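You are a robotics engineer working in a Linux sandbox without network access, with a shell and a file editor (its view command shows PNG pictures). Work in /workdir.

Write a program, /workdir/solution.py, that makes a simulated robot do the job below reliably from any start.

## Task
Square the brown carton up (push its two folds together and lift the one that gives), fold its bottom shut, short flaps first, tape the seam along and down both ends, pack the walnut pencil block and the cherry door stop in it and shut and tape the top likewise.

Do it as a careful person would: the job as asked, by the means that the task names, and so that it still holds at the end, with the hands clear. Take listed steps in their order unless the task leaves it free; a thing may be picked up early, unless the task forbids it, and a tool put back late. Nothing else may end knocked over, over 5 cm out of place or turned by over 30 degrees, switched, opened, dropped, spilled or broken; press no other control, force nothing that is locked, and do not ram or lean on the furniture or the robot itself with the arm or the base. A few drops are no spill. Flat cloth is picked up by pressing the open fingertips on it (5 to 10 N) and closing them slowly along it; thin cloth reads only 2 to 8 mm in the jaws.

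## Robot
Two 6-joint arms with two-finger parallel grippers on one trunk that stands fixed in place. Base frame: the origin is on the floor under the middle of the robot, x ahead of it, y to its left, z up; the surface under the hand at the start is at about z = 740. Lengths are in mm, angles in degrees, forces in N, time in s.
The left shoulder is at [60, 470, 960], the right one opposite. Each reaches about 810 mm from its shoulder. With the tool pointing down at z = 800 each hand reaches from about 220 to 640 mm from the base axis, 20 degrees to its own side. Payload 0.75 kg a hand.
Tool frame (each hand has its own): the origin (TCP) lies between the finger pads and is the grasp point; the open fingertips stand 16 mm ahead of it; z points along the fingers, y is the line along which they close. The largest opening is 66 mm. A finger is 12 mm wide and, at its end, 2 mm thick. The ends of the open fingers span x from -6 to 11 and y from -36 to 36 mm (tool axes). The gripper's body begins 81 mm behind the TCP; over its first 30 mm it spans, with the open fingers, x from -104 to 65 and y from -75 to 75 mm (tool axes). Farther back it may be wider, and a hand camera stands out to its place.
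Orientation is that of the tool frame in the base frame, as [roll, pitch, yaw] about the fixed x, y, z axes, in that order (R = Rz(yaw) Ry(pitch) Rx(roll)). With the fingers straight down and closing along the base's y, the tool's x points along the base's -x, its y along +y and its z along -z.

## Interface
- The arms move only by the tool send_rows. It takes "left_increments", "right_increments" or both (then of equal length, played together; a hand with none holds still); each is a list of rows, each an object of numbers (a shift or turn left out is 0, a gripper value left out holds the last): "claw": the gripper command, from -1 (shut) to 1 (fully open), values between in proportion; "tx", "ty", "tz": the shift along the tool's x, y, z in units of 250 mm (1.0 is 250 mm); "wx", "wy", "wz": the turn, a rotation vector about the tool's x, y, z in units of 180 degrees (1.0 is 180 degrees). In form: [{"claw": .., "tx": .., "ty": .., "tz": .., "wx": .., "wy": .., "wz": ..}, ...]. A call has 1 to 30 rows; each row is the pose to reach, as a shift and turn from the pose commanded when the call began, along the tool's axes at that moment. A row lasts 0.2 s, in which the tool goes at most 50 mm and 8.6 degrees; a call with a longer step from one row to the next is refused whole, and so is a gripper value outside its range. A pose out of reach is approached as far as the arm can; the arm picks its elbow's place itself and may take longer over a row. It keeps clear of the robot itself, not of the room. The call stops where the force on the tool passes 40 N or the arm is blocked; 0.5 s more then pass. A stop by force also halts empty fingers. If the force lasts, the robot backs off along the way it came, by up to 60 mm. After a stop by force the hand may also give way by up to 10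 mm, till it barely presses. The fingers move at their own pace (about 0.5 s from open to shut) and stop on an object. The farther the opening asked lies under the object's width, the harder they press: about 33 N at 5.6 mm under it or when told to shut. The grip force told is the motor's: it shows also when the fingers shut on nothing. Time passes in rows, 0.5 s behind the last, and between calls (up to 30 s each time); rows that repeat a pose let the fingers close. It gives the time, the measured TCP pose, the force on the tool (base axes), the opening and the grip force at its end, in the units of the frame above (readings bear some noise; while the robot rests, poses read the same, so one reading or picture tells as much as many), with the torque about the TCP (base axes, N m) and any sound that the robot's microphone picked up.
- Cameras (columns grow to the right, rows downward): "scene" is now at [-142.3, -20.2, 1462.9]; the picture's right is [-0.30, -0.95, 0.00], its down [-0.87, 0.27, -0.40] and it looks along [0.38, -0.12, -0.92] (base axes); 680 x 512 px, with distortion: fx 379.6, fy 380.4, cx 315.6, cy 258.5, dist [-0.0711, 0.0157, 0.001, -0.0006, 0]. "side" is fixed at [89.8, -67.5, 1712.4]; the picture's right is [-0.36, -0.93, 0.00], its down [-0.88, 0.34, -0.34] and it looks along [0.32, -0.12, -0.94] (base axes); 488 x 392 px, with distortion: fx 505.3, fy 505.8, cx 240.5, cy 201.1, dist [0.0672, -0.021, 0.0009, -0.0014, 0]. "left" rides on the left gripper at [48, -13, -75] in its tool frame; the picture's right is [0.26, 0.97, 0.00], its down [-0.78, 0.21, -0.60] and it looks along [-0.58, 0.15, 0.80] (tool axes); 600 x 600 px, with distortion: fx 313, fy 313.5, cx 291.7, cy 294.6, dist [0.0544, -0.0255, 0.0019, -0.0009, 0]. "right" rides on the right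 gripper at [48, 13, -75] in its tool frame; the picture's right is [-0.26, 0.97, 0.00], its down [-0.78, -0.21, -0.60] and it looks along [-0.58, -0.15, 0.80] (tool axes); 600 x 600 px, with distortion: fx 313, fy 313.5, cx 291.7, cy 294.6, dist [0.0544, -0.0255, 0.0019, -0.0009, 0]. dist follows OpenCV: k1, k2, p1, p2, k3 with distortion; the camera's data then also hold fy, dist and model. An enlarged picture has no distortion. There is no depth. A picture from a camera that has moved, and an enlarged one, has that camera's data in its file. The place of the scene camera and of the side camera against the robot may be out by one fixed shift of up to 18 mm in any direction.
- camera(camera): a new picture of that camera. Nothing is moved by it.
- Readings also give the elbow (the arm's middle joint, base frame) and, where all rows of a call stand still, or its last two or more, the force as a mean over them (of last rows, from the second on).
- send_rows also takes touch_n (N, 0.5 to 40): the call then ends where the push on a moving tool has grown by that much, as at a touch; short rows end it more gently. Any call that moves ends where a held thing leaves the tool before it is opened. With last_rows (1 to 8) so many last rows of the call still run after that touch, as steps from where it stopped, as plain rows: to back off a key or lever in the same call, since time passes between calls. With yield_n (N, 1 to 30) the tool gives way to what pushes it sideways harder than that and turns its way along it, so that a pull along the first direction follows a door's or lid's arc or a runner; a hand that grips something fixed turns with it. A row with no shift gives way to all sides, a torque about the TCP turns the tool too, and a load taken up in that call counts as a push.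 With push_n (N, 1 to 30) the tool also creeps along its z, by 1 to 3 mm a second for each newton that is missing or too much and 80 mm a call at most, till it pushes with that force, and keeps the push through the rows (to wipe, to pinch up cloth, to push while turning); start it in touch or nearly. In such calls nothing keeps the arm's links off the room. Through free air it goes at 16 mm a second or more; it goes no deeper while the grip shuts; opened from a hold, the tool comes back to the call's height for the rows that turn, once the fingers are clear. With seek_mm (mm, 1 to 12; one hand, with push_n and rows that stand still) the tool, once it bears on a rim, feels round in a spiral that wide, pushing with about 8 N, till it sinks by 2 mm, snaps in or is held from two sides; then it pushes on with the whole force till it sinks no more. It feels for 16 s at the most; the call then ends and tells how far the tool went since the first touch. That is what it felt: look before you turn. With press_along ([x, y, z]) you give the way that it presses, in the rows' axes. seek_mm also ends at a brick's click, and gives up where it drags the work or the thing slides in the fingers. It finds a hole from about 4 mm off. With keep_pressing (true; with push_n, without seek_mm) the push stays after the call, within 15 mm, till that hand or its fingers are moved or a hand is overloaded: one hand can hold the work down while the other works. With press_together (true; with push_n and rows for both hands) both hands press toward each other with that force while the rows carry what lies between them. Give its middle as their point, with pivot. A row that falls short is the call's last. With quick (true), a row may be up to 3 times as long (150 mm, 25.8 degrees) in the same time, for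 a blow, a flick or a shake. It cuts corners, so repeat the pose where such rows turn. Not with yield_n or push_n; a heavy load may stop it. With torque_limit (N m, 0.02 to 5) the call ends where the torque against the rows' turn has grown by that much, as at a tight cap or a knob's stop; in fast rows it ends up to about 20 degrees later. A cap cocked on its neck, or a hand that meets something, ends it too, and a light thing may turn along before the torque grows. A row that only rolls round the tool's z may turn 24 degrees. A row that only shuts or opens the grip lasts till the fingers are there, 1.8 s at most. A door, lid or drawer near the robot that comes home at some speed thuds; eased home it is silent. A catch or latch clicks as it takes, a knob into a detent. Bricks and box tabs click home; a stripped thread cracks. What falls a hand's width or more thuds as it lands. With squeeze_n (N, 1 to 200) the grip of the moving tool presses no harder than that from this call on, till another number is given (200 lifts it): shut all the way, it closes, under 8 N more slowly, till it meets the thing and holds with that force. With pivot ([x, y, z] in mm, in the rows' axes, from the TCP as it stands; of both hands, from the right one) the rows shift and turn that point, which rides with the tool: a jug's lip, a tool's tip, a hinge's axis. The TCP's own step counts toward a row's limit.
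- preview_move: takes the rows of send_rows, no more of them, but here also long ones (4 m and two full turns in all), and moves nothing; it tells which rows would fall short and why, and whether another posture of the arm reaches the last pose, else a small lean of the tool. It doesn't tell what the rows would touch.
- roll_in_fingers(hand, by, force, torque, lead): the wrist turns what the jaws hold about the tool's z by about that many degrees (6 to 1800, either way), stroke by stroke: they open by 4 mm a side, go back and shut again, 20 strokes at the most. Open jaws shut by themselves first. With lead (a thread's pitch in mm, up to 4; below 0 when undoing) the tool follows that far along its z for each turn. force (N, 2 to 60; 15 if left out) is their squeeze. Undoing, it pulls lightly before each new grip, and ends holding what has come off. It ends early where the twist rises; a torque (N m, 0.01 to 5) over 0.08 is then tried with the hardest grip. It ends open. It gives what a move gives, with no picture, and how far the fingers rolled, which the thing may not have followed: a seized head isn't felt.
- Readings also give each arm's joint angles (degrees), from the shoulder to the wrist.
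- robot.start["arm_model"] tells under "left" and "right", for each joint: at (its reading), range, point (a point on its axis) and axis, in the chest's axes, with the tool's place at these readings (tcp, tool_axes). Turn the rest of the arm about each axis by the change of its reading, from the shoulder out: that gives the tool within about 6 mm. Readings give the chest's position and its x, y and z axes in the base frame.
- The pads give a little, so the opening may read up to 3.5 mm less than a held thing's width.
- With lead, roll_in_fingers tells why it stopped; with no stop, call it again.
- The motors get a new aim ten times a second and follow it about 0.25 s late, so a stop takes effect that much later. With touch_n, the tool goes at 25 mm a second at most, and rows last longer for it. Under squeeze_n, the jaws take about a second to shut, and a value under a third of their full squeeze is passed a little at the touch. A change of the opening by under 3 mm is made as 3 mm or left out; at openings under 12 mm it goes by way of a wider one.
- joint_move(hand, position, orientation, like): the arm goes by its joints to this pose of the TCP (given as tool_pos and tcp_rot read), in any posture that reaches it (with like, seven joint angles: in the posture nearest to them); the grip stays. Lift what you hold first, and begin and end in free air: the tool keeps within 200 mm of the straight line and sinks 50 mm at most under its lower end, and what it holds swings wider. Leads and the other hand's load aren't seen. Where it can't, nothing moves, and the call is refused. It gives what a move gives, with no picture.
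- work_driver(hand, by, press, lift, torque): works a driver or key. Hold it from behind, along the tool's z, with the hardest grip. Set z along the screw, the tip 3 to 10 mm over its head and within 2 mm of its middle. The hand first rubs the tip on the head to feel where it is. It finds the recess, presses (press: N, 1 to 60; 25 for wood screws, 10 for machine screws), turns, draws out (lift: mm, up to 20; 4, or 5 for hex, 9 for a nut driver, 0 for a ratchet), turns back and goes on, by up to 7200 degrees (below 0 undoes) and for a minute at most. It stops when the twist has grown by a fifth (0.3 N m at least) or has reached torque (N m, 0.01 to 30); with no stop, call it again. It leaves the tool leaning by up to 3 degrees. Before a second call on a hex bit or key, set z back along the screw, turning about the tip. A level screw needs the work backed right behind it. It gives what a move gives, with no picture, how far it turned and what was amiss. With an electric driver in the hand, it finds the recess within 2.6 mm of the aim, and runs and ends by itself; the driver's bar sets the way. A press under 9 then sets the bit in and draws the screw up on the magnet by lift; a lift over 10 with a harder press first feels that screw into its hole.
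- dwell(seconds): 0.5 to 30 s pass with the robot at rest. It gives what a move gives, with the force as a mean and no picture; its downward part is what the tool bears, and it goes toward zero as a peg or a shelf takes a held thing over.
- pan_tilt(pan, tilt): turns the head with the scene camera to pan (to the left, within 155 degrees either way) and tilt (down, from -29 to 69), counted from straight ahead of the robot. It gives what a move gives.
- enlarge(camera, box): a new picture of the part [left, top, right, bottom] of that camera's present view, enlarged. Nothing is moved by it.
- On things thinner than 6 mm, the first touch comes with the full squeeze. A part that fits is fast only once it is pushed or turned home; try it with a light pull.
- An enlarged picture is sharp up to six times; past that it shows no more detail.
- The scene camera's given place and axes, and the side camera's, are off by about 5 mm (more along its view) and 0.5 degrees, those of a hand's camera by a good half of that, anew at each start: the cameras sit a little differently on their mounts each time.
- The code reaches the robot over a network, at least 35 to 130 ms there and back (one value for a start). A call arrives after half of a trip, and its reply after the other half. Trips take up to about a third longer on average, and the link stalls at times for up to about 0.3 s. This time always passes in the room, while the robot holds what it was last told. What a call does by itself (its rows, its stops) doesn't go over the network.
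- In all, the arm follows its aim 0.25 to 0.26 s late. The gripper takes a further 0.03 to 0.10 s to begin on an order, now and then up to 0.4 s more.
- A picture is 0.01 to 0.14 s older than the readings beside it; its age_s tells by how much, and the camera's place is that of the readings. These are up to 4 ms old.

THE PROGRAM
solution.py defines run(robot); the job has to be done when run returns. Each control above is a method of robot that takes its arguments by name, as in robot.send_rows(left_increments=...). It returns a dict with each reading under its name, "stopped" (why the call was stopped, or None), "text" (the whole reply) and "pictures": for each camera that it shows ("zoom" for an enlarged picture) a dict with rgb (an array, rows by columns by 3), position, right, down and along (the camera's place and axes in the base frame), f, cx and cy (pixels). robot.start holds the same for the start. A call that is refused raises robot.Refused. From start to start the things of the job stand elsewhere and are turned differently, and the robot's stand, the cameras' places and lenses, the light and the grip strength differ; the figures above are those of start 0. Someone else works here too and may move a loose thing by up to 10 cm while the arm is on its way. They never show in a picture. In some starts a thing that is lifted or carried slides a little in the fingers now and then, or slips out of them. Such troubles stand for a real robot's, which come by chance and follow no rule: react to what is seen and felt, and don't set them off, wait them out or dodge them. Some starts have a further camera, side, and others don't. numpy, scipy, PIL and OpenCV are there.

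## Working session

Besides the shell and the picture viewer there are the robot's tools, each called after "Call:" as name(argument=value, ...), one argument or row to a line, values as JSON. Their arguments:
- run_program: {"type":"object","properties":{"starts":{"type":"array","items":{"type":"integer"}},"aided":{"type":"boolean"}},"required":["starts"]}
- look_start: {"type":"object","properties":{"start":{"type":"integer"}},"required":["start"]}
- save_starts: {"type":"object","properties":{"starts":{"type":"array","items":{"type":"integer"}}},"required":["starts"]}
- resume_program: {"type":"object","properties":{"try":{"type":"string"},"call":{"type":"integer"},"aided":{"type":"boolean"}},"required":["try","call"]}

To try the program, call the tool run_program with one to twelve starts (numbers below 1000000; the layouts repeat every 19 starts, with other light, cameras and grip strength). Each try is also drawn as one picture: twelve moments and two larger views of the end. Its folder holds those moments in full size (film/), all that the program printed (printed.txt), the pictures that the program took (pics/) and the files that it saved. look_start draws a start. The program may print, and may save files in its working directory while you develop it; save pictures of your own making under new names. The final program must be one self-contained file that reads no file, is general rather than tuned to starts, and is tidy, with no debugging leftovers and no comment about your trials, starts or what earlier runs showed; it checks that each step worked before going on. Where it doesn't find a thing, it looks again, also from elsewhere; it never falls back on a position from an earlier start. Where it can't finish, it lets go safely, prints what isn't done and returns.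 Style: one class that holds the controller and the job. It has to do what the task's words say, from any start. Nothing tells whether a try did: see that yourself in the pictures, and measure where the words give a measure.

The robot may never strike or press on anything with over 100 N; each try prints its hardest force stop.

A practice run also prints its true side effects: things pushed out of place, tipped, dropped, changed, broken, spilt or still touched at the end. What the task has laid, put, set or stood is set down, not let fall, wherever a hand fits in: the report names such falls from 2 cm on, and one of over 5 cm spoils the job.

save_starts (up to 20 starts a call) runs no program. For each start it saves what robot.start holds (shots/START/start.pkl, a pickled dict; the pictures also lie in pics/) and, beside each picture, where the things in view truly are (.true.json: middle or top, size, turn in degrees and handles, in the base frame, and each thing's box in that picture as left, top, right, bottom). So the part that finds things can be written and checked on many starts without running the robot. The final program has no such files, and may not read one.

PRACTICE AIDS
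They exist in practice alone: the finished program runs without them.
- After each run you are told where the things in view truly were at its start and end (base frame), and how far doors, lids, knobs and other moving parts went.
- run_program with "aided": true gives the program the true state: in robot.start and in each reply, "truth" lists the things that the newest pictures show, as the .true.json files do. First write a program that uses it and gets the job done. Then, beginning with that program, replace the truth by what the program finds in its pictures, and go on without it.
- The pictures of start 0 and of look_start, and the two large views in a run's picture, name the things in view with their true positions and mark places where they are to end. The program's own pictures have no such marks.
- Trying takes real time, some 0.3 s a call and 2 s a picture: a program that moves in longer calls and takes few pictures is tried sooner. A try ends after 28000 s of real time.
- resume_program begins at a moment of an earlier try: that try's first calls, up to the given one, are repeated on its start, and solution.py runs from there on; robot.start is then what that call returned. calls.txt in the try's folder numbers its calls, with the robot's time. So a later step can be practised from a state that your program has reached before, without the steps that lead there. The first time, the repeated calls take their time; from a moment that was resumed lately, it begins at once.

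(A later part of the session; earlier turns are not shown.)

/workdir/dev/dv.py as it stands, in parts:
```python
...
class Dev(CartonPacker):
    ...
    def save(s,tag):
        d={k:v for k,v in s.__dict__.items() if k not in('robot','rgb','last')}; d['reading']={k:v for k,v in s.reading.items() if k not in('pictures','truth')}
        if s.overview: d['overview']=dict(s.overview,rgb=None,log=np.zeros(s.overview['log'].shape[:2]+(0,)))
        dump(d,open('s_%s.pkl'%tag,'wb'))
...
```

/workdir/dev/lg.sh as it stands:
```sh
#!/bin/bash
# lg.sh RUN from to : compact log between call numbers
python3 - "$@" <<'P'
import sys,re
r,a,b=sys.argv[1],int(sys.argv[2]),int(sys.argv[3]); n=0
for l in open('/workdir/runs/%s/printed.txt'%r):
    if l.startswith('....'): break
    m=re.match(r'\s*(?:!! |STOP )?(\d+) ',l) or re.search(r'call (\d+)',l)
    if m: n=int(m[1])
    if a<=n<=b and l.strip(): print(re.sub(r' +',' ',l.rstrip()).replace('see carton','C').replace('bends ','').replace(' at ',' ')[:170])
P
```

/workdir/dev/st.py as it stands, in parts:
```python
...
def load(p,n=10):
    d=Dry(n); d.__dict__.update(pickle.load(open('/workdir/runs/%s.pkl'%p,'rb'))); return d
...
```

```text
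!! 378 7_4 the long flaps are not shut tape_half:1674 [89,90,90,90,90,2,1,0,0]
!! 418 7_4 the long flaps are not shut tape_half:1674 [89,90,90,90,90,2,1,0,0]
!! 454 7_3 the tape gun has slipped out of the hand take_gun:1593 nudge:771 move:2012 [89,90,90,90,90,1,1,0,0]
== end at (7, 0) call 459 t 984

start 124: the program ran to its end; ended at 952 s after 418 calls; force stops 0; side effects: none; picture: runs/091_start124/film.png
truly, at the start (base frame, mm): brown carton middle [396.0, -148.0, 742.0], turned -96.0 degrees; walnut pencil block middle [483.0, 112.0, 759.0], turned 60.0 degrees; brown carton inside top [351.0, -143.0, 818.0], turned -96.0 degrees; cherry door stop middle [347.0, 109.0, 757.0], turned 14.0 degrees; brown carton left wall middle [399.0, -118.0, 748.0], turned to 2.0 degrees (shut 90.0, open 0.0); brown carton front bottom flap middle [307.0, -139.0, 742.0], turned to 0.0 degrees (shut 90.0, open 0.0); brown carton back wall middle [381.0, -297.0, 751.0], turned to 178.0 degrees (shut 90.0, open 0.0); brown carton left bottom flap middle [314.0, -109.0, 748.0], turned to 0.0 degrees (shut 90.0, open 0.0); brown carton back bottom flap middle [293.0, -288.0, 751.0], turned to 0.0 degrees (shut 90.0, open 0.0); brown carton front top flap middle [484.0, -156.0, 742.0], turned to 0.0 degrees (shut 90.0, open 0.0); brown carton left top flap middle [483.0, -126.0, 748.0], turned to 0.0 degrees (shut 90.0, open 0.0); brown carton back top flap middle [469.0, -306.0, 751.0], turned to 0.0 degrees (shut 90.0, open 0.0); red tape gun middle [428.0, -499.0, 769.0], turned -1.0 degrees; carton leaflet middle [714.0, -190.0, 873.0], turned -99.0 degrees
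truly, at the end (base frame, mm): brown carton middle [311.0, -142.0, 866.0], turned -93.0 degrees; walnut pencil block middle [483.0, 112.0, 759.0], turned 60.0 degrees; brown carton inside top [388.0, -145.0, 911.0], turned -93.0 degrees; cherry door stop middle [347.0, 109.0, 757.0], turned 14.0 degrees; red tape gun middle [287.0, -559.0, 769.0], turned -66.0 degrees; blue buffing cloth middle [601.0, 355.0, 758.0], its own corners [[492.0, 326.0, 741.0], [600.0, 352.0, 741.0], [721.0, 422.0, 741.0], [624.0, 291.0, 741.0]], 26% lying open; brown carton right wall middle [383.0, -253.0, 866.0], turned to 89.1 degrees (shut 90.0, open 0.0); brown carton left wall middle [393.0, -39.0, 866.0], turned to 89.1 degrees (shut 90.0, open 0.0); brown carton right bottom flap middle [385.0, -215.0, 915.0], turned to 87.8 degrees (shut 90.0, open 0.0); brown carton left bottom flap middle [391.0, -78.0, 915.0], turned to 87.8 degrees (shut 90.0, open 0.0)
truly, parts that move: brown carton left wall turns from 90 (shut) to 0 (open) degrees: 2 at the start, 2 to 134.6 on the way, 89.1 at the end; brown carton front bottom flap turns from 90 (shut) to 0 (open) degrees: 0 at the start, -2.5 to 90.3 on the way, 53 at the end; brown carton back wall turns from 90 (shut) to 0 (open) degrees: 178 at the start, 45.4 to 178 on the way, 90.9 at the end; brown carton left bottom flap turns from 90 (shut) to 0 (open) degrees: 0 at the start, 0 to 137.1 on the way, 87.8 at the end; brown carton back bottom flap turns from 90 (shut) to 0 (open) degrees: 0 at the start, -13.8 to 90.4 on the way, 53.2 at the end; brown carton front top flap turns from 90 (shut) to 0 (open) degrees: 0 at the start, -0.5 to 3 on the way, 0.4 at the end; brown carton left top flap turns from 90 (shut) to 0 (open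) degrees: 0 at the start, 0 to 0 on the way, 0 at the end; brown carton back top flap turns from 90 (shut) to 0 (open) degrees: 0 at the start, -0.2 to 6.7 on the way, 1.1 at the end
?,?,88,88,?,?,0,?] err [5,1,1] [5,0,1]
!! 396 7_2 a hand found nothing to press on shut_long_flaps:1528 press:790 [89,53,53,88,88,0,1,0,0]
== 7_0 fold_near_flap call 400 t 916 cpu 75
  401 see carton 0.79 at [394,-145,867] yaw -92 bends [89,45,54,84,87,2,0,1,0] true [89,?,?,88,88,?,?,?,?] err [5,0,1] [4,1,1]
== 7_1 fold_far_flap call 401 t 916 cpu 77
  402 see carton 0.80 at [394,-145,867] yaw -92 bends [89,45,54,84,87,2,0,1,0] true [89,?,?,88,88,?,?,?,?] err [5,0,1] [4,1,1]
== 7_2 shut_long_flaps call 402 t 916 cpu 80
  403 see carton 0.80 at [394,-145,867] yaw -92 bends [89,45,54,84,87,2,0,1,0] true [89,?,?,88,88,?,?,?,?] err [5,0,1] [4,1,1]
!! 414 7_2 a hand found nothing to press on shut_long_flaps:1528 press:790 [89,53,53,88,88,0,1,0,0]



....................................................................................................................................................................................................................................................................................................................................................................................................................................................................................................................................................................................................................................................................................................................................................................................................................................................................................................................................................................................................................................................................................................................................................................................................................................................................................................................................................
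!! 340 7_3 the tape gun has slipped out of the hand take_gun:1593 nudge:771 move:2012 [89,86,87,90,90,2,6,0,0]
!! 376 7_3 the right hand missed its hold take_gun:1591 pick:1573 grasp:800 [89,90,90,90,90,0,4,0,?]
!! 396 7_2 a hand found nothing to press on shut_long_flaps:1528 press:790 [89,53,53,88,88,0,1,0,0]
!! 414 7_2 a hand found nothing to press on shut_long_flaps:1528 press:790 [89,53,53,88,88,0,1,0,0]
== end at (7, 0) call 418 t 952

start 104: the program ran to its end; ended at 1000 s after 430 calls; force stops 0; side effects: order gun on the floor; picture: runs/091_start104/film.png
truly, at the start (base frame, mm): brown carton middle [478.0, -9.0, 742.0], turned -113.0 degrees; walnut pencil block middle [533.0, 277.0, 759.0], turned 61.0 degrees; brown carton inside top [437.0, 9.0, 818.0], turned -113.0 degrees; cherry door stop middle [430.0, 298.0, 757.0], turned -73.0 degrees; brown carton back bottom flap middle [337.0, -112.0, 751.0], turned to 0.0 degrees (shut 90.0, open 0.0); brown carton right bottom flap middle [329.0, -141.0, 744.0], turned to -0.0 degrees (shut 90.0, open 0.0); brown carton left bottom flap middle [412.0, 52.0, 748.0], turned to 0.0 degrees (shut 90.0, open 0.0); brown carton front bottom flap middle [397.0, 26.0, 742.0], turned to 0.0 degrees (shut 90.0, open 0.0); brown carton back wall middle [419.0, -147.0, 751.0], turned to 178.0 degrees (shut 90.0, open 0.0); brown carton left wall middle [490.0, 19.0, 748.0], turned to 2.0 degrees (shut 90.0, open 0.0); brown carton back top flap middle [501.0, -182.0, 751.0], turned to 0.0 degrees (shut 90.0, open 0.0); brown carton front top flap middle [560.0, -44.0, 742.0], turned to 0.0 degrees (shut 90.0, open 0.0); brown carton left top flap middle [568.0, -15.0, 748.0],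 turned to 0.0 degrees (shut 90.0, open 0.0)
truly, at the end (base frame, mm): brown carton middle [306.0, -135.0, 866.0], turned -90.0 degrees; walnut pencil block middle [533.0, 277.0, 759.0], turned 61.0 degrees; brown carton inside top [383.0, -135.0, 911.0], turned -90.0 degrees; cherry door stop middle [430.0, 298.0, 757.0], turned -73.0 degrees; brown carton left wall middle [382.0, -30.0, 866.0], turned to 88.5 degrees (shut 90.0, open 0.0); brown carton right bottom flap middle [384.0, -205.0, 914.0], turned to 88.3 degrees (shut 90.0, open 0.0); brown carton left bottom flap middle [381.0, -68.0, 914.0], turned to 88.3 degrees (shut 90.0, open 0.0); brown carton left top flap middle [382.0, -30.0, 782.0], turned to 0.0 degrees (shut 90.0, open 0.0)
truly, parts that move: brown carton back bottom flap turns from 90 (shut) to 0 (open) degrees: 0 at the start, -14.1 to 90.4 on the way, 53.2 at the end; brown carton right bottom flap turns from 90 (shut) to 0 (open) degrees: -0 at the start, -0.5 to 135.7 on the way, 88.3 at the end; brown carton left bottom flap turns from 90 (shut) to 0 (open) degrees: 0 at the start, 0 to 137.8 on the way, 88.3 at the end; brown carton front bottom flap turns from 90 (shut) to 0 (open) degrees: 0 at the start, -1.5 to 90.3 on the way, 53.2 at the end; brown carton back wall turns from 90 (shut) to 0 (open) degrees: 178 at the start, 45.3 to 178 on the way, 91.5 at the end; brown carton left wall turns from 90 (shut) to 0 (open) degrees: 2 at the start, 2 to 134.7 on the way, 88.5 at the end; brown carton back top flap turns from 90 (shut) to 0 (open) degrees: 0 at the start, -0.7 to 7.6 on the way, 2.1 at the end; brown carton front top flap turns from 90 (shut) to 0 (open) degrees: 0 at the start, -3 to 2.4 on the way, 0.6 at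 the end
 402 t 928 cpu 86
  403 see carton 0.81 at [386,-142,868] yaw -88 bends [89,57,52,90,87,-1,-2,-1,-1] true [88,?,?,88,88,?,?,0,0] err [4,-4,2] [4,-4,2]
== 7_2 shut_long_flaps call 403 t 928 cpu 88
  404 see carton 0.81 at [386,-142,868] yaw -88 bends [89,57,52,90,87,-1,-2,-1,-1] true [88,?,?,88,88,?,?,0,0] err [4,-4,2] [5,-4,2]
  410 see carton 0.69 at [388,-141,867] yaw -88 bends [89,51,78,90,88,-1,-2,-1,-1] true [88,53,90,90,90,-2,5,0,0] err [2,-4,1] [3,-4,1]
== 7_3 take_gun call 417 t 965 cpu 92
  418 see tape gun 0.55 at [294,-765,768] yaw -179
  423 see tape gun 0.42 FAIL at [294,-764,767] yaw 179
!! 424 7_3 the tape gun is no longer where it was take_gun:1591 pick:1570 still_there:1045 [88,90,90,90,90,-1,4,0,?]



....................................................................................................................................................................................................................................................................................................................................................................................................................................................................................................................................................................................................................................................................................................................................................................................................................................................................................................................................................................................................................................................................................................................................................................................................................................................................................................................................................
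!! 334 7_3 the tape gun has slipped out of the hand take_gun:1593 nudge:771 move:2012 [89,87,86,90,90,2,6,0,?]
!! 366 7_3 the tape gun is not to be seen take_gun:1587 find:1033 [89,90,90,90,90,-1,4,0,?]
!! 395 7_3 the tape gun is no longer where it was take_gun:1591 pick:1570 still_there:1045 [88,90,90,90,90,-1,4,0,?]
!! 424 7_3 the tape gun is no longer where it was take_gun:1591 pick:1570 still_there:1045 [88,90,90,90,90,-1,4,0,?]
== end at (7, 0) call 430 t 1000

start 120: the program ran to its end; ended at 1025 s after 462 calls; force stops 0; side effects: none; picture: runs/091_start120/film.png
truly, at the start (base frame, mm): brown carton middle [383.0, -276.0, 742.0], turned -82.0 degrees; walnut pencil block middle [554.0, -10.0, 759.0], turned -149.0 degrees; brown carton inside top [339.0, -282.0, 818.0], turned -82.0 degrees; cherry door stop middle [387.0, 123.0, 757.0], turned 87.0 degrees; brown carton back bottom flap middle [315.0, -436.0, 751.0], turned to 0.0 degrees (shut 90.0, open 0.0); brown carton back wall middle [403.0, -424.0, 751.0], turned to 178.0 degrees (shut 90.0, open 0.0); brown carton right bottom flap middle [323.0, -466.0, 744.0], turned to -0.0 degrees (shut 90.0, open 0.0); brown carton right wall middle [407.0, -455.0, 744.0], turned to 2.0 degrees (shut 90.0, open 0.0); brown carton back top flap middle [491.0, -413.0, 751.0], turned to 0.0 degrees (shut 90.0, open 0.0); brown carton front bottom flap middle [295.0, -288.0, 742.0], turned to 0.0 degrees (shut 90.0, open 0.0); brown carton right top flap middle [491.0, -443.0, 744.0], turned to -0.0 degrees (shut 90.0, open 0.0); brown carton left bottom flap middle [295.0, -257.0, 748.0], turned to 0.0 degrees (shut 90.0, open 0.0); brown carton left wall middle [380.0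, -246.0, 748.0], turned to 2.0 degrees (shut 90.0, open 0.0); brown carton front top flap middle [472.0, -264.0, 742.0], turned to 0.0 degrees (shut 90.0, open 0.0); red tape gun middle [436.0, -621.0, 769.0], turned 5.0 degrees; brown carton left top flap middle [464.0, -235.0, 748.0], turned to 0.0 degrees (shut 90.0, open 0.0)
truly, at the end (base frame, mm): brown carton middle [354.0, -235.0, 742.0], turned -83.0 degrees; walnut pencil block middle [554.0, -10.0, 759.0], turned -149.0 degrees; brown carton inside top [310.0, -241.0, 818.0], turned -83.0 degrees; cherry door stop middle [387.0, 123.0, 757.0], turned 87.0 degrees; red tape gun middle [436.0, -621.0, 769.0], turned 5.0 degrees; brown carton right bottom flap middle [292.0, -424.0, 744.0], turned to 0.0 degrees (shut 90.0, open 0.0); brown carton right wall middle [376.0, -414.0, 744.0], turned to 2.0 degrees (shut 90.0, open 0.0); brown carton back bottom flap middle [285.0, -395.0, 751.0], turned to 0.0 degrees (shut 90.0, open 0.0); brown carton back wall middle [373.0, -384.0, 751.0], turned to 178.0 degrees (shut 90.0, open 0.0); brown carton right top flap middle [461.0, -403.0, 744.0], turned to 0.0 degrees (shut 90.0, open 0.0); brown carton back top flap middle [461.0, -373.0, 751.0], turned to 0.0 degrees (shut 90.0, open 0.0); blue buffing cloth middle [651.0, 255.0, 758.0], its own corners [[542.0, 226.0, 741.0], [650.0, 252.0, 741.0], [771.0, 322.0, 741.0], [674.0, 191.0, 741.0]], 26% lying open; brown carton front bottom flap middle [266.0, -246.0, 742.0], turned to 0.0 degrees (shut 90.0, open 0.0)
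truly, parts that move: brown carton back bottom flap turns from 90 (shut) to 0 (open) degrees: 0 at the start, 0 to 0 on the way, 0 at the end; brown carton back wall turns from 90 (shut) to 0 (open) degrees: 178 at the start, 178 to 178 on the way, 178 at the end; brown carton right bottom flap turns from 90 (shut) to 0 (open) degrees: -0 at the start, -0 to -0 on the way, 0 at the end; brown carton right wall turns from 90 (shut) to 0 (open) degrees: 2 at the start, 2 to 2 on the way, 2 at the end; brown carton back top flap turns from 90 (shut) to 0 (open) degrees: 0 at the start, 0 to 0 on the way, 0 at the end; brown carton front bottom flap turns from 90 (shut) to 0 (open) degrees: 0 at the start, 0 to 0 on the way, 0 at the end; brown carton right top flap turns from 90 (shut) to 0 (open) degrees: -0 at the start, -0 to -0 on the way, 0 at the end; brown carton left bottom flap turns from 90 (shut) to 0 (open) degrees: 0 at the start, 0 to 0 on the way, 0 at the end
,-1,2]
  402 see carton 0.76 at [364,-310,748] yaw -81 bends [3,1,0,0,1,-1,1,1,0] true [2,0,0,0,0,0,0,0,0] err [-1,-1,2] [1,0,2]
  411 see carton 0.79 at [365,-311,748] yaw -81 bends [3,1,0,0,1,-1,1,1,0] true [2,0,0,0,0,0,0,0,0] err [-1,-2,2] [1,-1,2]
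  423 see carton 0.76 at [364,-310,748] yaw -81 bends [3,1,0,0,1,-1,1,1,0] true [2,0,0,0,0,0,0,0,0] err [-1,-1,2] [0,-1,2]
  429 see carton 0.79 at [364,-310,748] yaw -81 bends [3,1,0,0,1,-1,1,1,0] true [2,0,0,0,0,0,0,0,0] err [-1,-1,2] [0,-1,2]
  441 see carton 0.76 at [363,-310,748] yaw -81 bends [3,1,0,0,1,-1,1,1,0] true [2,0,0,0,0,0,0,0,0] err [-1,-1,2] [1,0,2]
  448 see carton 0.79 at [363,-311,748] yaw -82 bends [3,1,0,0,1,-1,1,1,0] true [2,0,0,0,0,0,0,0,0] err [-1,-2,2] [1,-1,2]
!! 460 2_0 the carton does not slide into place bring_near:1180 [2,0,0,0,0,0,0,0,0]



....................................................................................................................................................................................................................................................................................................................................................................................................................................................................................................................................................................................................................................................................................................................................................................................................................................................................................................................................................................................................................................................................................................................................................................................................................................................................................................................................................
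!! 139 2_0 the carton does not slide into place bring_near:1180 [2,0,0,0,0,0,0,0,0]
!! 245 2_0 the carton does not slide into place bring_near:1180 [2,0,0,0,0,0,0,0,0]
!! 353 2_0 the carton does not slide into place bring_near:1180 [2,0,0,0,0,0,0,0,0]
!! 460 2_0 the carton does not slide into place bring_near:1180 [2,0,0,0,0,0,0,0,0]
== end at (2, 0) call 462 t 1025

start 121: the program ran to its end; ended at 1073 s after 502 calls; force stops 0; side effects: none; picture: runs/091_start121/film.png
truly, at the start (base frame, mm): brown carton middle [461.0, -126.0, 742.0], turned -114.0 degrees; walnut pencil block middle [488.0, 200.0, 759.0], turned 41.0 degrees; brown carton inside top [420.0, -108.0, 818.0], turned -114.0 degrees; cherry door stop middle [315.0, 141.0, 757.0], turned -133.0 degrees; brown carton front bottom flap middle [380.0, -90.0, 742.0], turned to 0.0 degrees (shut 90.0, open 0.0); brown carton back bottom flap middle [320.0, -227.0, 751.0], turned to 0.0 degrees (shut 90.0, open 0.0); brown carton left bottom flap middle [395.0, -64.0, 748.0], turned to 0.0 degrees (shut 90.0, open 0.0); brown carton right bottom flap middle [311.0, -257.0, 744.0], turned to -0.0 degrees (shut 90.0, open 0.0); brown carton back wall middle [401.0, -263.0, 751.0], turned to 178.0 degrees (shut 90.0, open 0.0); brown carton left wall middle [473.0, -98.0, 748.0], turned to 2.0 degrees (shut 90.0, open 0.0); brown carton left top flap middle [551.0, -132.0, 748.0], turned to 0.0 degrees (shut 90.0, open 0.0); brown carton front top flap middle [543.0, -161.0, 742.0], turned to 0.0 degrees (shut 90.0, open 0.0); brown carton back top flap middle [483.0, -298.0, 751.0], turned to 0.0 degrees (shut 90.0, open 0.0); carton leaflet middle [704.0, -151.0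, 873.0], turned -101.0 degrees
truly, at the end (base frame, mm): brown carton middle [319.0, -141.0, 866.0], turned -93.0 degrees; walnut pencil block middle [488.0, 200.0, 759.0], turned 41.0 degrees; brown carton inside top [395.0, -145.0, 911.0], turned -93.0 degrees; cherry door stop middle [315.0, 141.0, 757.0], turned -133.0 degrees; red tape gun middle [432.0, -502.0, 769.0], turned 6.0 degrees; brown carton right wall middle [390.0, -254.0, 866.0], turned to 88.3 degrees (shut 90.0, open 0.0); blue buffing cloth middle [601.0, 405.0, 758.0], its own corners [[492.0, 376.0, 741.0], [600.0, 402.0, 741.0], [721.0, 472.0, 741.0], [624.0, 341.0, 741.0]], 26% lying open; brown carton right bottom flap middle [393.0, -216.0, 913.0], turned to 90.0 degrees (shut 90.0, open 0.0); brown carton left wall middle [401.0, -41.0, 866.0], turned to 88.3 degrees (shut 90.0, open 0.0); brown carton left bottom flap middle [398.0, -79.0, 913.0], turned to 90.0 degrees (shut 90.0, open 0.0)
truly, parts that move: brown carton front bottom flap turns from 90 (shut) to 0 (open) degrees: 0 at the start, -2 to 90.3 on the way, 90.3 at the end; brown carton back bottom flap turns from 90 (shut) to 0 (open) degrees: 0 at the start, -14.6 to 90.4 on the way, 90.3 at the end; brown carton left bottom flap turns from 90 (shut) to 0 (open) degrees: 0 at the start, -0.7 to 137.1 on the way, 90 at the end; brown carton right bottom flap turns from 90 (shut) to 0 (open) degrees: -0 at the start, -0 to 137.3 on the way, 90 at the end; brown carton back wall turns from 90 (shut) to 0 (open) degrees: 178 at the start, 45 to 178 on the way, 91.7 at the end; brown carton left wall turns from 90 (shut) to 0 (open) degrees: 2 at the start, 2 to 135 on the way, 88.3 at the end; brown carton left top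 flap turns from 90 (shut) to 0 (open) degrees: 0 at the start, 0 to 0 on the way, 0 at the end; brown carton front top flap turns from 90 (shut) to 0 (open) degrees: 0 at the start, 0 to 2.6 on the way, 0.8 at the end
 0.63 at [427,-511,768] yaw 8 err [0,-3,-1] 0 tilt 0/0
  478 see tape gun 0.61 at [427,-511,768] yaw 8 err [0,-3,-1] 0 tilt 0/0
  484 held 0.82 at [402,-517,968] yaw 8 err [3,-3,0] 1 tilt 61/62 in tool [-41,18,89] [0,-119,0] pivot 60 across 0 dip 61 roller [476,-557,844]
  486 held 0.69 at [406,-516,965] yaw 9 err [1,-4,-2] 1 tilt 62/61 in tool [3,18,101] [0,-90,1] pivot 89 across 0 dip 62 roller [478,-555,840]
== 7_4 tape_half call 486 t 1039 cpu 96
  487 see carton 0.74 at [393,-151,866] yaw -92 bends [88,63,87,88,85,2,2,1,0] true [88,90,90,90,90,1,2,0,0] err [-3,-3,0] [-2,-3,-1]
!! 488 7_4 the long flaps are not shut tape_half:1674 [88,90,90,90,90,1,2,0,0]
  493 held 0.68 at [401,-519,955] yaw 7 err [-1,-4,-1] 0 tilt 62/63 in tool [4,18,101] [1,-91,1] pivot 89 across 3 dip 62 roller [471,-560,829]



....................................................................................................................................................................................................................................................................................................................................................................................................................................................................................................................................................................................................................................................................................................................................................................................................................................................................................................................................................................................................................................................................................................................................................................................................................................................................................................................................................
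!! 354 7_4 the tape does not hold the seam tape_half:1702 check_seam:1639 [88,90,90,90,90,?,?,?,0]
!! 410 7_4 a hand found nothing to press on tape_half:1695 press:790 [88,90,90,90,90,1,2,0,0]
!! 447 7_4 the long flaps are not shut tape_half:1674 [88,90,90,90,90,1,2,0,0]
!! 488 7_4 the long flaps are not shut tape_half:1674 [88,90,90,90,90,1,2,0,0]
== end at (7, 0) call 502 t 1073

start 126: the program ran to its end; ended at 1738 s after 884 calls; force stops 0; side effects: order back bottom is still touched; order front bottom is still touched; order gun is still touched; picture: runs/091_start126/film.png
truly, at the start (base frame, mm): brown carton middle [418.0, -196.0, 742.0], turned -77.0 degrees; walnut pencil block middle [548.0, 84.0, 759.0], turned -54.0 degrees; brown carton inside top [375.0, -206.0, 818.0], turned -77.0 degrees; cherry door stop middle [403.0, 97.0, 757.0], turned -24.0 degrees; brown carton back bottom flap middle [365.0, -362.0, 751.0], turned to 0.0 degrees (shut 90.0, open 0.0); brown carton back wall middle [452.0, -342.0, 751.0], turned to 178.0 degrees (shut 90.0, open 0.0); brown carton front bottom flap middle [332.0, -216.0, 742.0], turned to 0.0 degrees (shut 90.0, open 0.0); brown carton left bottom flap middle [329.0, -185.0, 748.0], turned to 0.0 degrees (shut 90.0, open 0.0); brown carton left wall middle [411.0, -166.0, 748.0], turned to 2.0 degrees (shut 90.0, open 0.0); brown carton right bottom flap middle [376.0, -390.0, 744.0], turned to -0.0 degrees (shut 90.0, open 0.0); brown carton right wall middle [459.0, -371.0, 744.0], turned to 2.0 degrees (shut 90.0, open 0.0); brown carton back top flap middle [539.0, -322.0, 751.0], turned to 0.0 degrees (shut 90.0, open 0.0); brown carton front top flap middle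 [505.0, -175.0, 742.0], turned to 0.0 degrees (shut 90.0, open 0.0); brown carton left top flap middle [494.0, -147.0, 748.0], turned to 0.0 degrees (shut 90.0, open 0.0); red tape gun middle [493.0, -542.0, 769.0], turned 20.0 degrees; carton leaflet middle [748.0, -195.0, 873.0], turned -86.0 degrees
truly, at the end (base frame, mm): brown carton middle [523.0, -140.0, 866.0], turned 98.0 degrees; walnut pencil block middle [548.0, 84.0, 759.0], turned -54.0 degrees; brown carton inside top [447.0, -150.0, 911.0], turned 98.0 degrees; cherry door stop middle [403.0, 99.0, 757.0], turned -23.0 degrees; brown carton right bottom flap middle [436.0, -79.0, 913.0], turned to 90.0 degrees (shut 90.0, open 0.0); brown carton right wall middle [432.0, -41.0, 866.0], turned to 87.5 degrees (shut 90.0, open 0.0); brown carton back bottom flap middle [408.0, -149.0, 917.0], turned to 90.3 degrees (shut 90.0, open 0.0); brown carton front bottom flap middle [485.0, -145.0, 917.0], turned to 90.3 degrees (shut 90.0, open 0.0); red tape gun middle [480.0, -555.0, 973.0], turned 20.0 degrees; brown carton back wall middle [370.0, -154.0, 866.0], turned to 92.5 degrees (shut 90.0, open 0.0); brown carton right top flap middle [433.0, -41.0, 781.0], turned to 0.0 degrees (shut 90.0, open 0.0); brown carton left bottom flap middle [457.0, -215.0, 913.0], turned to 90.0 degrees (shut 90.0, open 0.0); brown carton back top flap middle [371.0, -154.0, 778.0], turned to 1.0 degrees (shut 90.0, open 0.0); brown carton front top flap middle [523.0, -140.0, 778.0], turned to 0.8 degrees (shut 90.0, open 0.0); brown carton left wall middle [461.0, -253.0, 866.0], turned to 87.5 degrees (shut 90.0, open 0.0); brown carton left top flap middle [461.0, -253.0, 782.0], turned to 0.2 degrees (shut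 90.0, open 0.0)
truly, parts that move: brown carton back bottom flap turns from 90 (shut) to 0 (open) degrees: 0 at the start, -13.6 to 90.3 on the way, 90.3 at the end; brown carton back wall turns from 90 (shut) to 0 (open) degrees: 178 at the start, 45.6 to 178 on the way, 92.5 at the end; brown carton front bottom flap turns from 90 (shut) to 0 (open) degrees: 0 at the start, -2.3 to 90.3 on the way, 90.3 at the end; brown carton left bottom flap turns from 90 (shut) to 0 (open) degrees: 0 at the start, 0 to 136.9 on the way, 90 at the end; brown carton left wall turns from 90 (shut) to 0 (open) degrees: 2 at the start, 2 to 134.4 on the way, 87.5 at the end; brown carton right bottom flap turns from 90 (shut) to 0 (open) degrees: -0 at the start, -0 to 137 on the way, 90 at the end; brown carton right wall turns from 90 (shut) to 0 (open) degrees: 2 at the start, 2 to 134.4 on the way, 87.5 at the end; brown carton back top flap turns from 90 (shut) to 0 (open) degrees: 0 at the start, -0.7 to 5.6 on the way, 1 at the end
1,3,-2] 0 tilt 57/57 in tool [11,19,102] [1,-84,1] pivot 95 across 0 dip 57 roller [567,-572,851]
== 9_3 tape_half call 882 t 1737 cpu 153
  883 see carton 0.81 at [438,-145,866] yaw 97 bends [87,90,90,90,90,2,3,0,1] true [88,90,90,90,90,1,1,0,0] err [-9,3,0] [-9,2,0]
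!! 884 9_3 the right hand cannot reach tape_half:1683 travel:894 [88,90,90,90,90,1,1,0,0]



....................................................................................................................................................................................................................................................................................................................................................................................................................................................................................................................................................................................................................................................................................................................................................................................................................................................................................................................................................................................................................................................................................................................................................................................................................................................................................................................................................
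!! 343 7_4 a hand found nothing to press on tape_half:1695 press:790 [88,90,90,90,90,1,5,0,0]
!! 385 7_4 the long flaps are not shut tape_half:1674 [88,90,90,90,90,1,2,0,0]
!! 462 8_0 the tape gun has slipped out of the hand return_gun:1620 put_away:1870 put_gun_back:1610 [88,90,90,90,90,1,?,0,0]
!! 487 8_0 the tape gun has slipped out of the hand return_gun:1620 put_away:1870 put_gun_back:1610 [88,90,90,90,90,1,?,0,0]
!! 613 9_3 the right hand cannot reach tape_half:1683 travel:894 [88,90,90,90,90,1,1,0,0]
!! 707 9_2 the tape gun has slipped out of the hand take_gun:1593 nudge:771 move:2012 [88,90,90,90,90,1,1,0,0]
!! 791 9_3 the right hand cannot reach tape_half:1683 travel:894 [88,90,90,90,90,1,1,0,0]
!! 884 9_3 the right hand cannot reach tape_half:1683 travel:894 [88,90,90,90,90,1,1,0,0]
== end at (9, 0) call 884 t 1737

start 122: the program ran to its end; ended at 1000 s after 483 calls; force stops 0; side effects: none; picture: runs/091_start122/film.png
truly, at the start (base frame, mm): brown carton middle [433.0, -178.0, 742.0], turned -96.0 degrees; walnut pencil block middle [540.0, 187.0, 759.0], turned -60.0 degrees; brown carton inside top [389.0, -173.0, 818.0], turned -96.0 degrees; cherry door stop middle [377.0, 154.0, 757.0], turned -57.0 degrees; brown carton back wall middle [418.0, -327.0, 751.0], turned to 178.0 degrees (shut 90.0, open 0.0); brown carton left wall middle [436.0, -148.0, 748.0], turned to 2.0 degrees (shut 90.0, open 0.0); brown carton back bottom flap middle [330.0, -318.0, 751.0], turned to 0.0 degrees (shut 90.0, open 0.0); brown carton front bottom flap middle [345.0, -169.0, 742.0], turned to 0.0 degrees (shut 90.0, open 0.0); brown carton left bottom flap middle [352.0, -139.0, 748.0], turned to 0.0 degrees (shut 90.0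, open 0.0); brown carton back top flap middle [506.0, -336.0, 751.0], turned to 0.0 degrees (shut 90.0, open 0.0); brown carton front top flap middle [521.0, -187.0, 742.0], turned to 0.0 degrees (shut 90.0, open 0.0); brown carton left top flap middle [521.0, -156.0, 748.0], turned to 0.0 degrees (shut 90.0, open 0.0); red tape gun middle [465.0, -511.0, 769.0], turned -3.0 degrees; carton leaflet middle [757.0, -287.0, 873.0], turned -84.0 degrees
truly, at the end (base frame, mm): brown carton middle [333.0, -145.0, 866.0], turned -94.0 degrees; walnut pencil block middle [540.0, 187.0, 759.0], turned -60.0 degrees; brown carton inside top [409.0, -151.0, 911.0], turned -94.0 degrees; cherry door stop middle [377.0, 154.0, 757.0], turned -57.0 degrees; red tape gun middle [469.0, -515.0, 769.0], turned -4.0 degrees; brown carton right bottom flap middle [405.0, -221.0, 913.0], turned to 90.0 degrees (shut 90.0, open 0.0); blue buffing cloth middle [651.0, 355.0, 758.0], its own corners [[542.0, 326.0, 741.0], [650.0, 352.0, 741.0], [771.0, 422.0, 741.0], [674.0, 291.0, 741.0]], 26% lying open; brown carton left wall middle [418.0, -46.0, 866.0], turned to 89.1 degrees (shut 90.0, open 0.0); brown carton left bottom flap middle [414.0, -84.0, 913.0], turned to 90.0 degrees (shut 90.0, open 0.0)
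truly, parts that move: brown carton back wall turns from 90 (shut) to 0 (open) degrees: 178 at the start, 45 to 178 on the way, 90.9 at the end; brown carton left wall turns from 90 (shut) to 0 (open) degrees: 2 at the start, 2 to 135 on the way, 89.1 at the end; brown carton back bottom flap turns from 90 (shut) to 0 (open) degrees: 0 at the start, -13 to 90.3 on the way, 90.3 at the end; brown carton front bottom flap turns from 90 (shut) to 0 (open) degrees: 0 at the start, -2.9 to 90.3 on the way, 90.3 at the end; brown carton left bottom flap turns from 90 (shut) to 0 (open) degrees: 0 at the start, -0.2 to 135.9 on the way, 90 at the end; brown carton back top flap turns from 90 (shut) to 0 (open) degrees: 0 at the start, -0.5 to 6.8 on the way, 1.6 at the end; brown carton front top flap turns from 90 (shut) to 0 (open) degrees: 0 at the start, 0 to 3.5 on the way, 2 at the end; brown carton left top flap turns from 90 (shut) to 0 (open) degrees: 0 at the start, 0 to 0 on the way, 0 at the end

  454 see tape gun 0.68 at [461,-508,768] yaw -4 err [-6,4,-1] 0 tilt 0/0
  458 see tape gun 0.68 at [461,-508,768] yaw -3 err [-6,4,-1] 0 tilt 0/0
  464 held 0.54 at [452,-514,982] yaw -6 err [1,2,2] 0 tilt 48/51 in tool [-58,17,77] [1,-132,0] pivot 48 across 0 dip 48 roller [539,-574,876]
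  466 held 0.72 at [451,-509,969] yaw -2 err [-1,3,-2] 2 tilt 56/56 in tool [10,18,104] [1,-86,1] pivot 94 across 0 dip 56 roller [525,-563,850]
== 7_4 tape_half call 466 t 964 cpu 90
  467 see carton 0.73 at [403,-149,866] yaw -94 bends [88,63,87,88,84,3,1,0,0] true [89,90,90,90,90,2,2,0,0] err [-7,3,0] [-6,3,0]
!! 468 7_4 the long flaps are not shut tape_half:1674 [89,90,90,90,90,2,2,0,0]
  473 held 0.57 at [441,-509,957] yaw -3 err [-5,4,-4] 1 tilt 57/57 in tool [13,18,103] [1,-85,1] pivot 94 across 3 dip 57 roller [511,-564,837]



....................................................................................................................................................................................................................................................................................................................................................................................................................................................................................................................................................................................................................................................................................................................................................................................................................................................................................................................................................................................................................................................................................................................................................................................................................................................................................................................................................
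!! 344 7_4 a hand found nothing to press on tape_half:1695 press:790 [89,90,90,90,90,2,6,0,?]
!! 387 7_4 the long flaps are not shut tape_half:1674 [89,90,90,90,90,2,2,0,0]
!! 426 7_4 the long flaps are not shut tape_half:1674 [89,90,90,90,90,2,2,0,0]
!! 468 7_4 the long flaps are not shut tape_half:1674 [89,90,90,90,90,2,2,0,0]
== end at (7, 0) call 483 t 1000
```

```bash
cd /workdir; python3 - <<'P'
import pickle,glob,re
for r in sorted(glob.glob('runs/084_*')+glob.glob('runs/091_*'),key=lambda r:r[-3:]):
    t=open(r+'/printed.txt').read().split('....')[0]; F=[]
    for f in glob.glob(r+'/s_*.pkl'):
        try: d=pickle.load(open(f,'rb'))
        except Exception: continue
        if d['held']['right'] and d['held']['right'][0]=='tape gun': F.append(d['reading']['right_finger_force'])
        elif d['opening']['left']==0 and d['reading']['left_gripper_width']>1: F.append(-d['reading']['left_finger_force'])
    sl=[m[1]+':'+m[2] for m in re.finditer(r'!! (\d+) \S+ the tape gun has slipped out of the hand (\w+)',t)]
    piv=re.findall(r'see tape gun[^\n]*\n(?:[^\n]*STOP[^\n]*\n)?\s*\d+ held[^\n]*pivot (-?\d+) across (-?\d+)',t)
    print(r[5:],'F',round(max(F,default=0)),round(-min(F,default=0)),'takes',t.count('take_gun call'),sl,' '.join('/'.join(p) for p in piv))
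P
grep -h "STOP" runs/091_*/printed.txt | cut -c1-75; for r in 114 124 104; do dev/lg.sh 091_start$r 305 360 | grep -A12 "take_gun call" | grep -v " C " | cut -c1-150| head -12; done
```

```text
091_start104 F -25 25 takes 4 ['334:take_gun'] 
084_start110 F 32 31 takes 2 [] 
091_start110 F 31 31 takes 4 [] 47/1 47/0 47/1 52/-2
084_start111 F 0 0 takes 0 [] 
091_start111 F 34 33 takes 4 [] 60/-1 57/-1 57/0 59/1
084_start112 F 23 23 takes 4 [] 
084_start113 F 28 28 takes 4 ['924:return_gun'] 
084_start114 F 24 24 takes 4 ['350:tape_half'] 
091_start114 F -24 24 takes 4 ['319:take_gun', '353:take_gun'] 59/-1
084_start115 F 33 33 takes 2 [] 
091_start115 F 33 33 takes 2 [] 54/-3 52/-2
084_start116 F 27 27 takes 4 ['358:tape_half'] 
091_start116 F 27 27 takes 4 ['380:take_gun'] 69/-1 74/-8 69/0
084_start117 F 21 20 takes 6 ['305:take_gun', '477:take_gun', '578:tape_half'] 
091_start117 F 20 20 takes 4 ['454:take_gun'] 75/-8 75/-6 70/-1
091_start120 F 0 0 takes 0 [] 
091_start121 F 33 33 takes 4 [] 61/0 60/0 62/0 60/0
091_start122 F 30 30 takes 4 [] 48/0 48/1 48/1 48/0
084_start124 F 0 0 takes 0 [] 
091_start124 F -22 22 takes 2 ['340:take_gun'] 
091_start126 F 27 27 takes 7 ['462:return_gun', '487:return_gun', '707:take_gun'] 61/-1 64/-4 53/-1 60/-2 52/-7 58/-3 60/0 61/0
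084_start127 F 33 33 takes 4 ['358:return_gun', '525:return_gun'] 
STOP 333 stopped in row 21 (right hand): the held thing left the tool; the 
STOP 178 stopped in row 8 (right hand): the held thing left the tool; the c
STOP 155 stopped in row 2 (right hand): the force on the tool passed its li
STOP 206 stopped in row 7 (right hand): the held thing left the tool; the c
STOP 180 stopped in row 11 (right hand): the held thing left the tool; the 
STOP 318 stopped in row 5 (right hand): the held thing left the tool; the c
STOP 352 stopped in row 13 (right hand): the held thing left the tool; the 
STOP 170 stopped in row 5 (right hand): the held thing left the tool; the c
STOP 179 stopped in row 7 (right hand): the held thing left the tool; the c
STOP 379 stopped in row 6 (right hand): the held thing left the tool; the c
STOP 179 stopped in row 7 (right hand): the held thing left the tool; the c
STOP 453 stopped in row 8 (right hand): the held thing left the tool; the c
STOP 180 stopped in row 7 (right hand): the held thing left the tool; the c
STOP 417 stopped in row 17 (right hand): the held thing left the tool; the 
STOP 191 stopped in row 6 (right hand): the held thing left the tool; the c
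STOP 208 stopped in row 9 (right hand): the held thing left the tool; the c
STOP 339 stopped in row 20 (right hand): the held thing left the tool; the 
STOP 172 stopped in row 7 (right hand): the held thing left the tool; the c
STOP 461 stopped in row 6 (right hand): the held thing left the tool; the c
STOP 706 stopped in row 9 (right hand): the held thing left the tool; the c
== 7_3 take_gun call 305 t 713 cpu 61
 306 see tape gun 0.64 [370,-631,768] yaw 0
 311 see tape gun 0.65 [369,-631,768] yaw 0 err [4,-1,-1] 0 tilt 0/0
 317 held 0.78 [341,-633,977] yaw -1 err [7,2,2] 0 tilt 60/61 in tool [-45,18,86] [0,-121,0] pivot 59 across -1 dip 60 roller [410,-685,854]
 318 heard: thud
STOP 318 stopped in row 5 (right hand): the held thing left the tool; the commanded pose is now the measured one
!! 319 7_3 the tape gun has slipped out of the hand take_gun:1599 move:2012 move:768 [89,86,87,90,90,3,6,0,?]
== 7_0 fold_near_flap call 324 t 751 cpu 63
== 7_1 fold_far_flap call 325 t 751 cpu 65
== 7_2 shut_long_flaps call 326 t 751 cpu 67
--
== 7_3 take_gun call 342 t 789 cpu 71
== 7_3 take_gun call 329 t 767 cpu 58
 330 see tape gun 0.63 [435,-499,768] yaw 0
 335 see tape gun 0.61 [435,-500,768] yaw 0 err [7,-1,-1] 0 tilt 0/0
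STOP 339 stopped in row 20 (right hand): the held thing left the tool; the commanded pose is now the measured one
!! 340 7_3 the tape gun has slipped out of the hand take_gun:1593 nudge:771 move:2012 [89,86,87,90,90,2,6,0,0]
== 7_0 fold_near_flap call 345 t 802 cpu 58
== 7_1 fold_far_flap call 346 t 802 cpu 60
== 7_2 shut_long_flaps call 347 t 802 cpu 62
== 7_3 take_gun call 322 t 744 cpu 58
 323 see tape gun 0.57 [555,-434,768] yaw 19 err [13,-7,-1] 0 tilt 0/0
 327 see tape gun 0.53 [556,-435,768] yaw 19 err [14,-8,-1] 0 tilt 0/0
STOP 333 stopped in row 21 (right hand): the held thing left the tool; the commanded pose is now the measured one
!! 334 7_3 the tape gun has slipped out of the hand take_gun:1593 nudge:771 move:2012 [89,87,86,90,90,2,6,0,?]
 335 heard: thud
== 7_0 fold_near_flap call 339 t 781 cpu 59
== 7_1 fold_far_flap call 340 t 781 cpu 61
== 7_2 shut_long_flaps call 341 t 781 cpu 63
== 7_3 take_gun call 353 t 815 cpu 66
 354 see tape gun 0.02 FAIL [574,-437,767] yaw 17
 355 search tape gun FAIL
```

```bash
cd /workdir; python3 - <<'P'
import pickle
from PIL import Image,ImageDraw
L=[(104,334),(124,340),(117,454),(116,380),(114,319),(114,353),(126,707),(126,462)]
m=Image.new('RGB',(4*350,2*330))
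for k,(r,n) in enumerate(L):
    d=pickle.load(open(f'runs/091_start{r}/s_fail{n}.pkl','rb')); w=d['reading']['right_gripper_width']; print(r,n,'w',w,d['reading']['right_ft_force'],d['reading']['right_tool_pos'])
    im=Image.open(f'runs/091_start{r}/fail{n:04d}.jpg').crop((330,90,680,420)); ImageDraw.Draw(im).text((5,5),f'{r} {n} w{w}',fill='yellow'); m.paste(im,(k%4*350,k//4*330))
m.save('/tmp/m.png')
P
```

```text
104 334 w 0.0 [-3.3, 0.1, -1.5] [495.2, -474.5, 1062.5]
124 340 w 0.0 [0.5, -0.1, 0.9] [360.2, -514.5, 1040.9]
117 454 w 0.0 [1.0, 0.0, 1.1] [378.6, -625.9, 876.2]
116 380 w 0.0 [-0.4, 1.1, -0.2] [308.3, -384.3, 853.8]
114 319 w 0.0 [-1.7, 0.9, -1.4] [288.9, -651.3, 1062.9]
114 353 w 0.0 [0.5, 0.4, -0.4] [297.2, -426.1, 940.5]
126 707 w 0.0 [0.9, 0.0, -0.4] [425.5, -592.7, 899.7]
126 462 w 0.0 [0.8, -0.3, 1.9] [418.8, -465.4, 1096.7]
```

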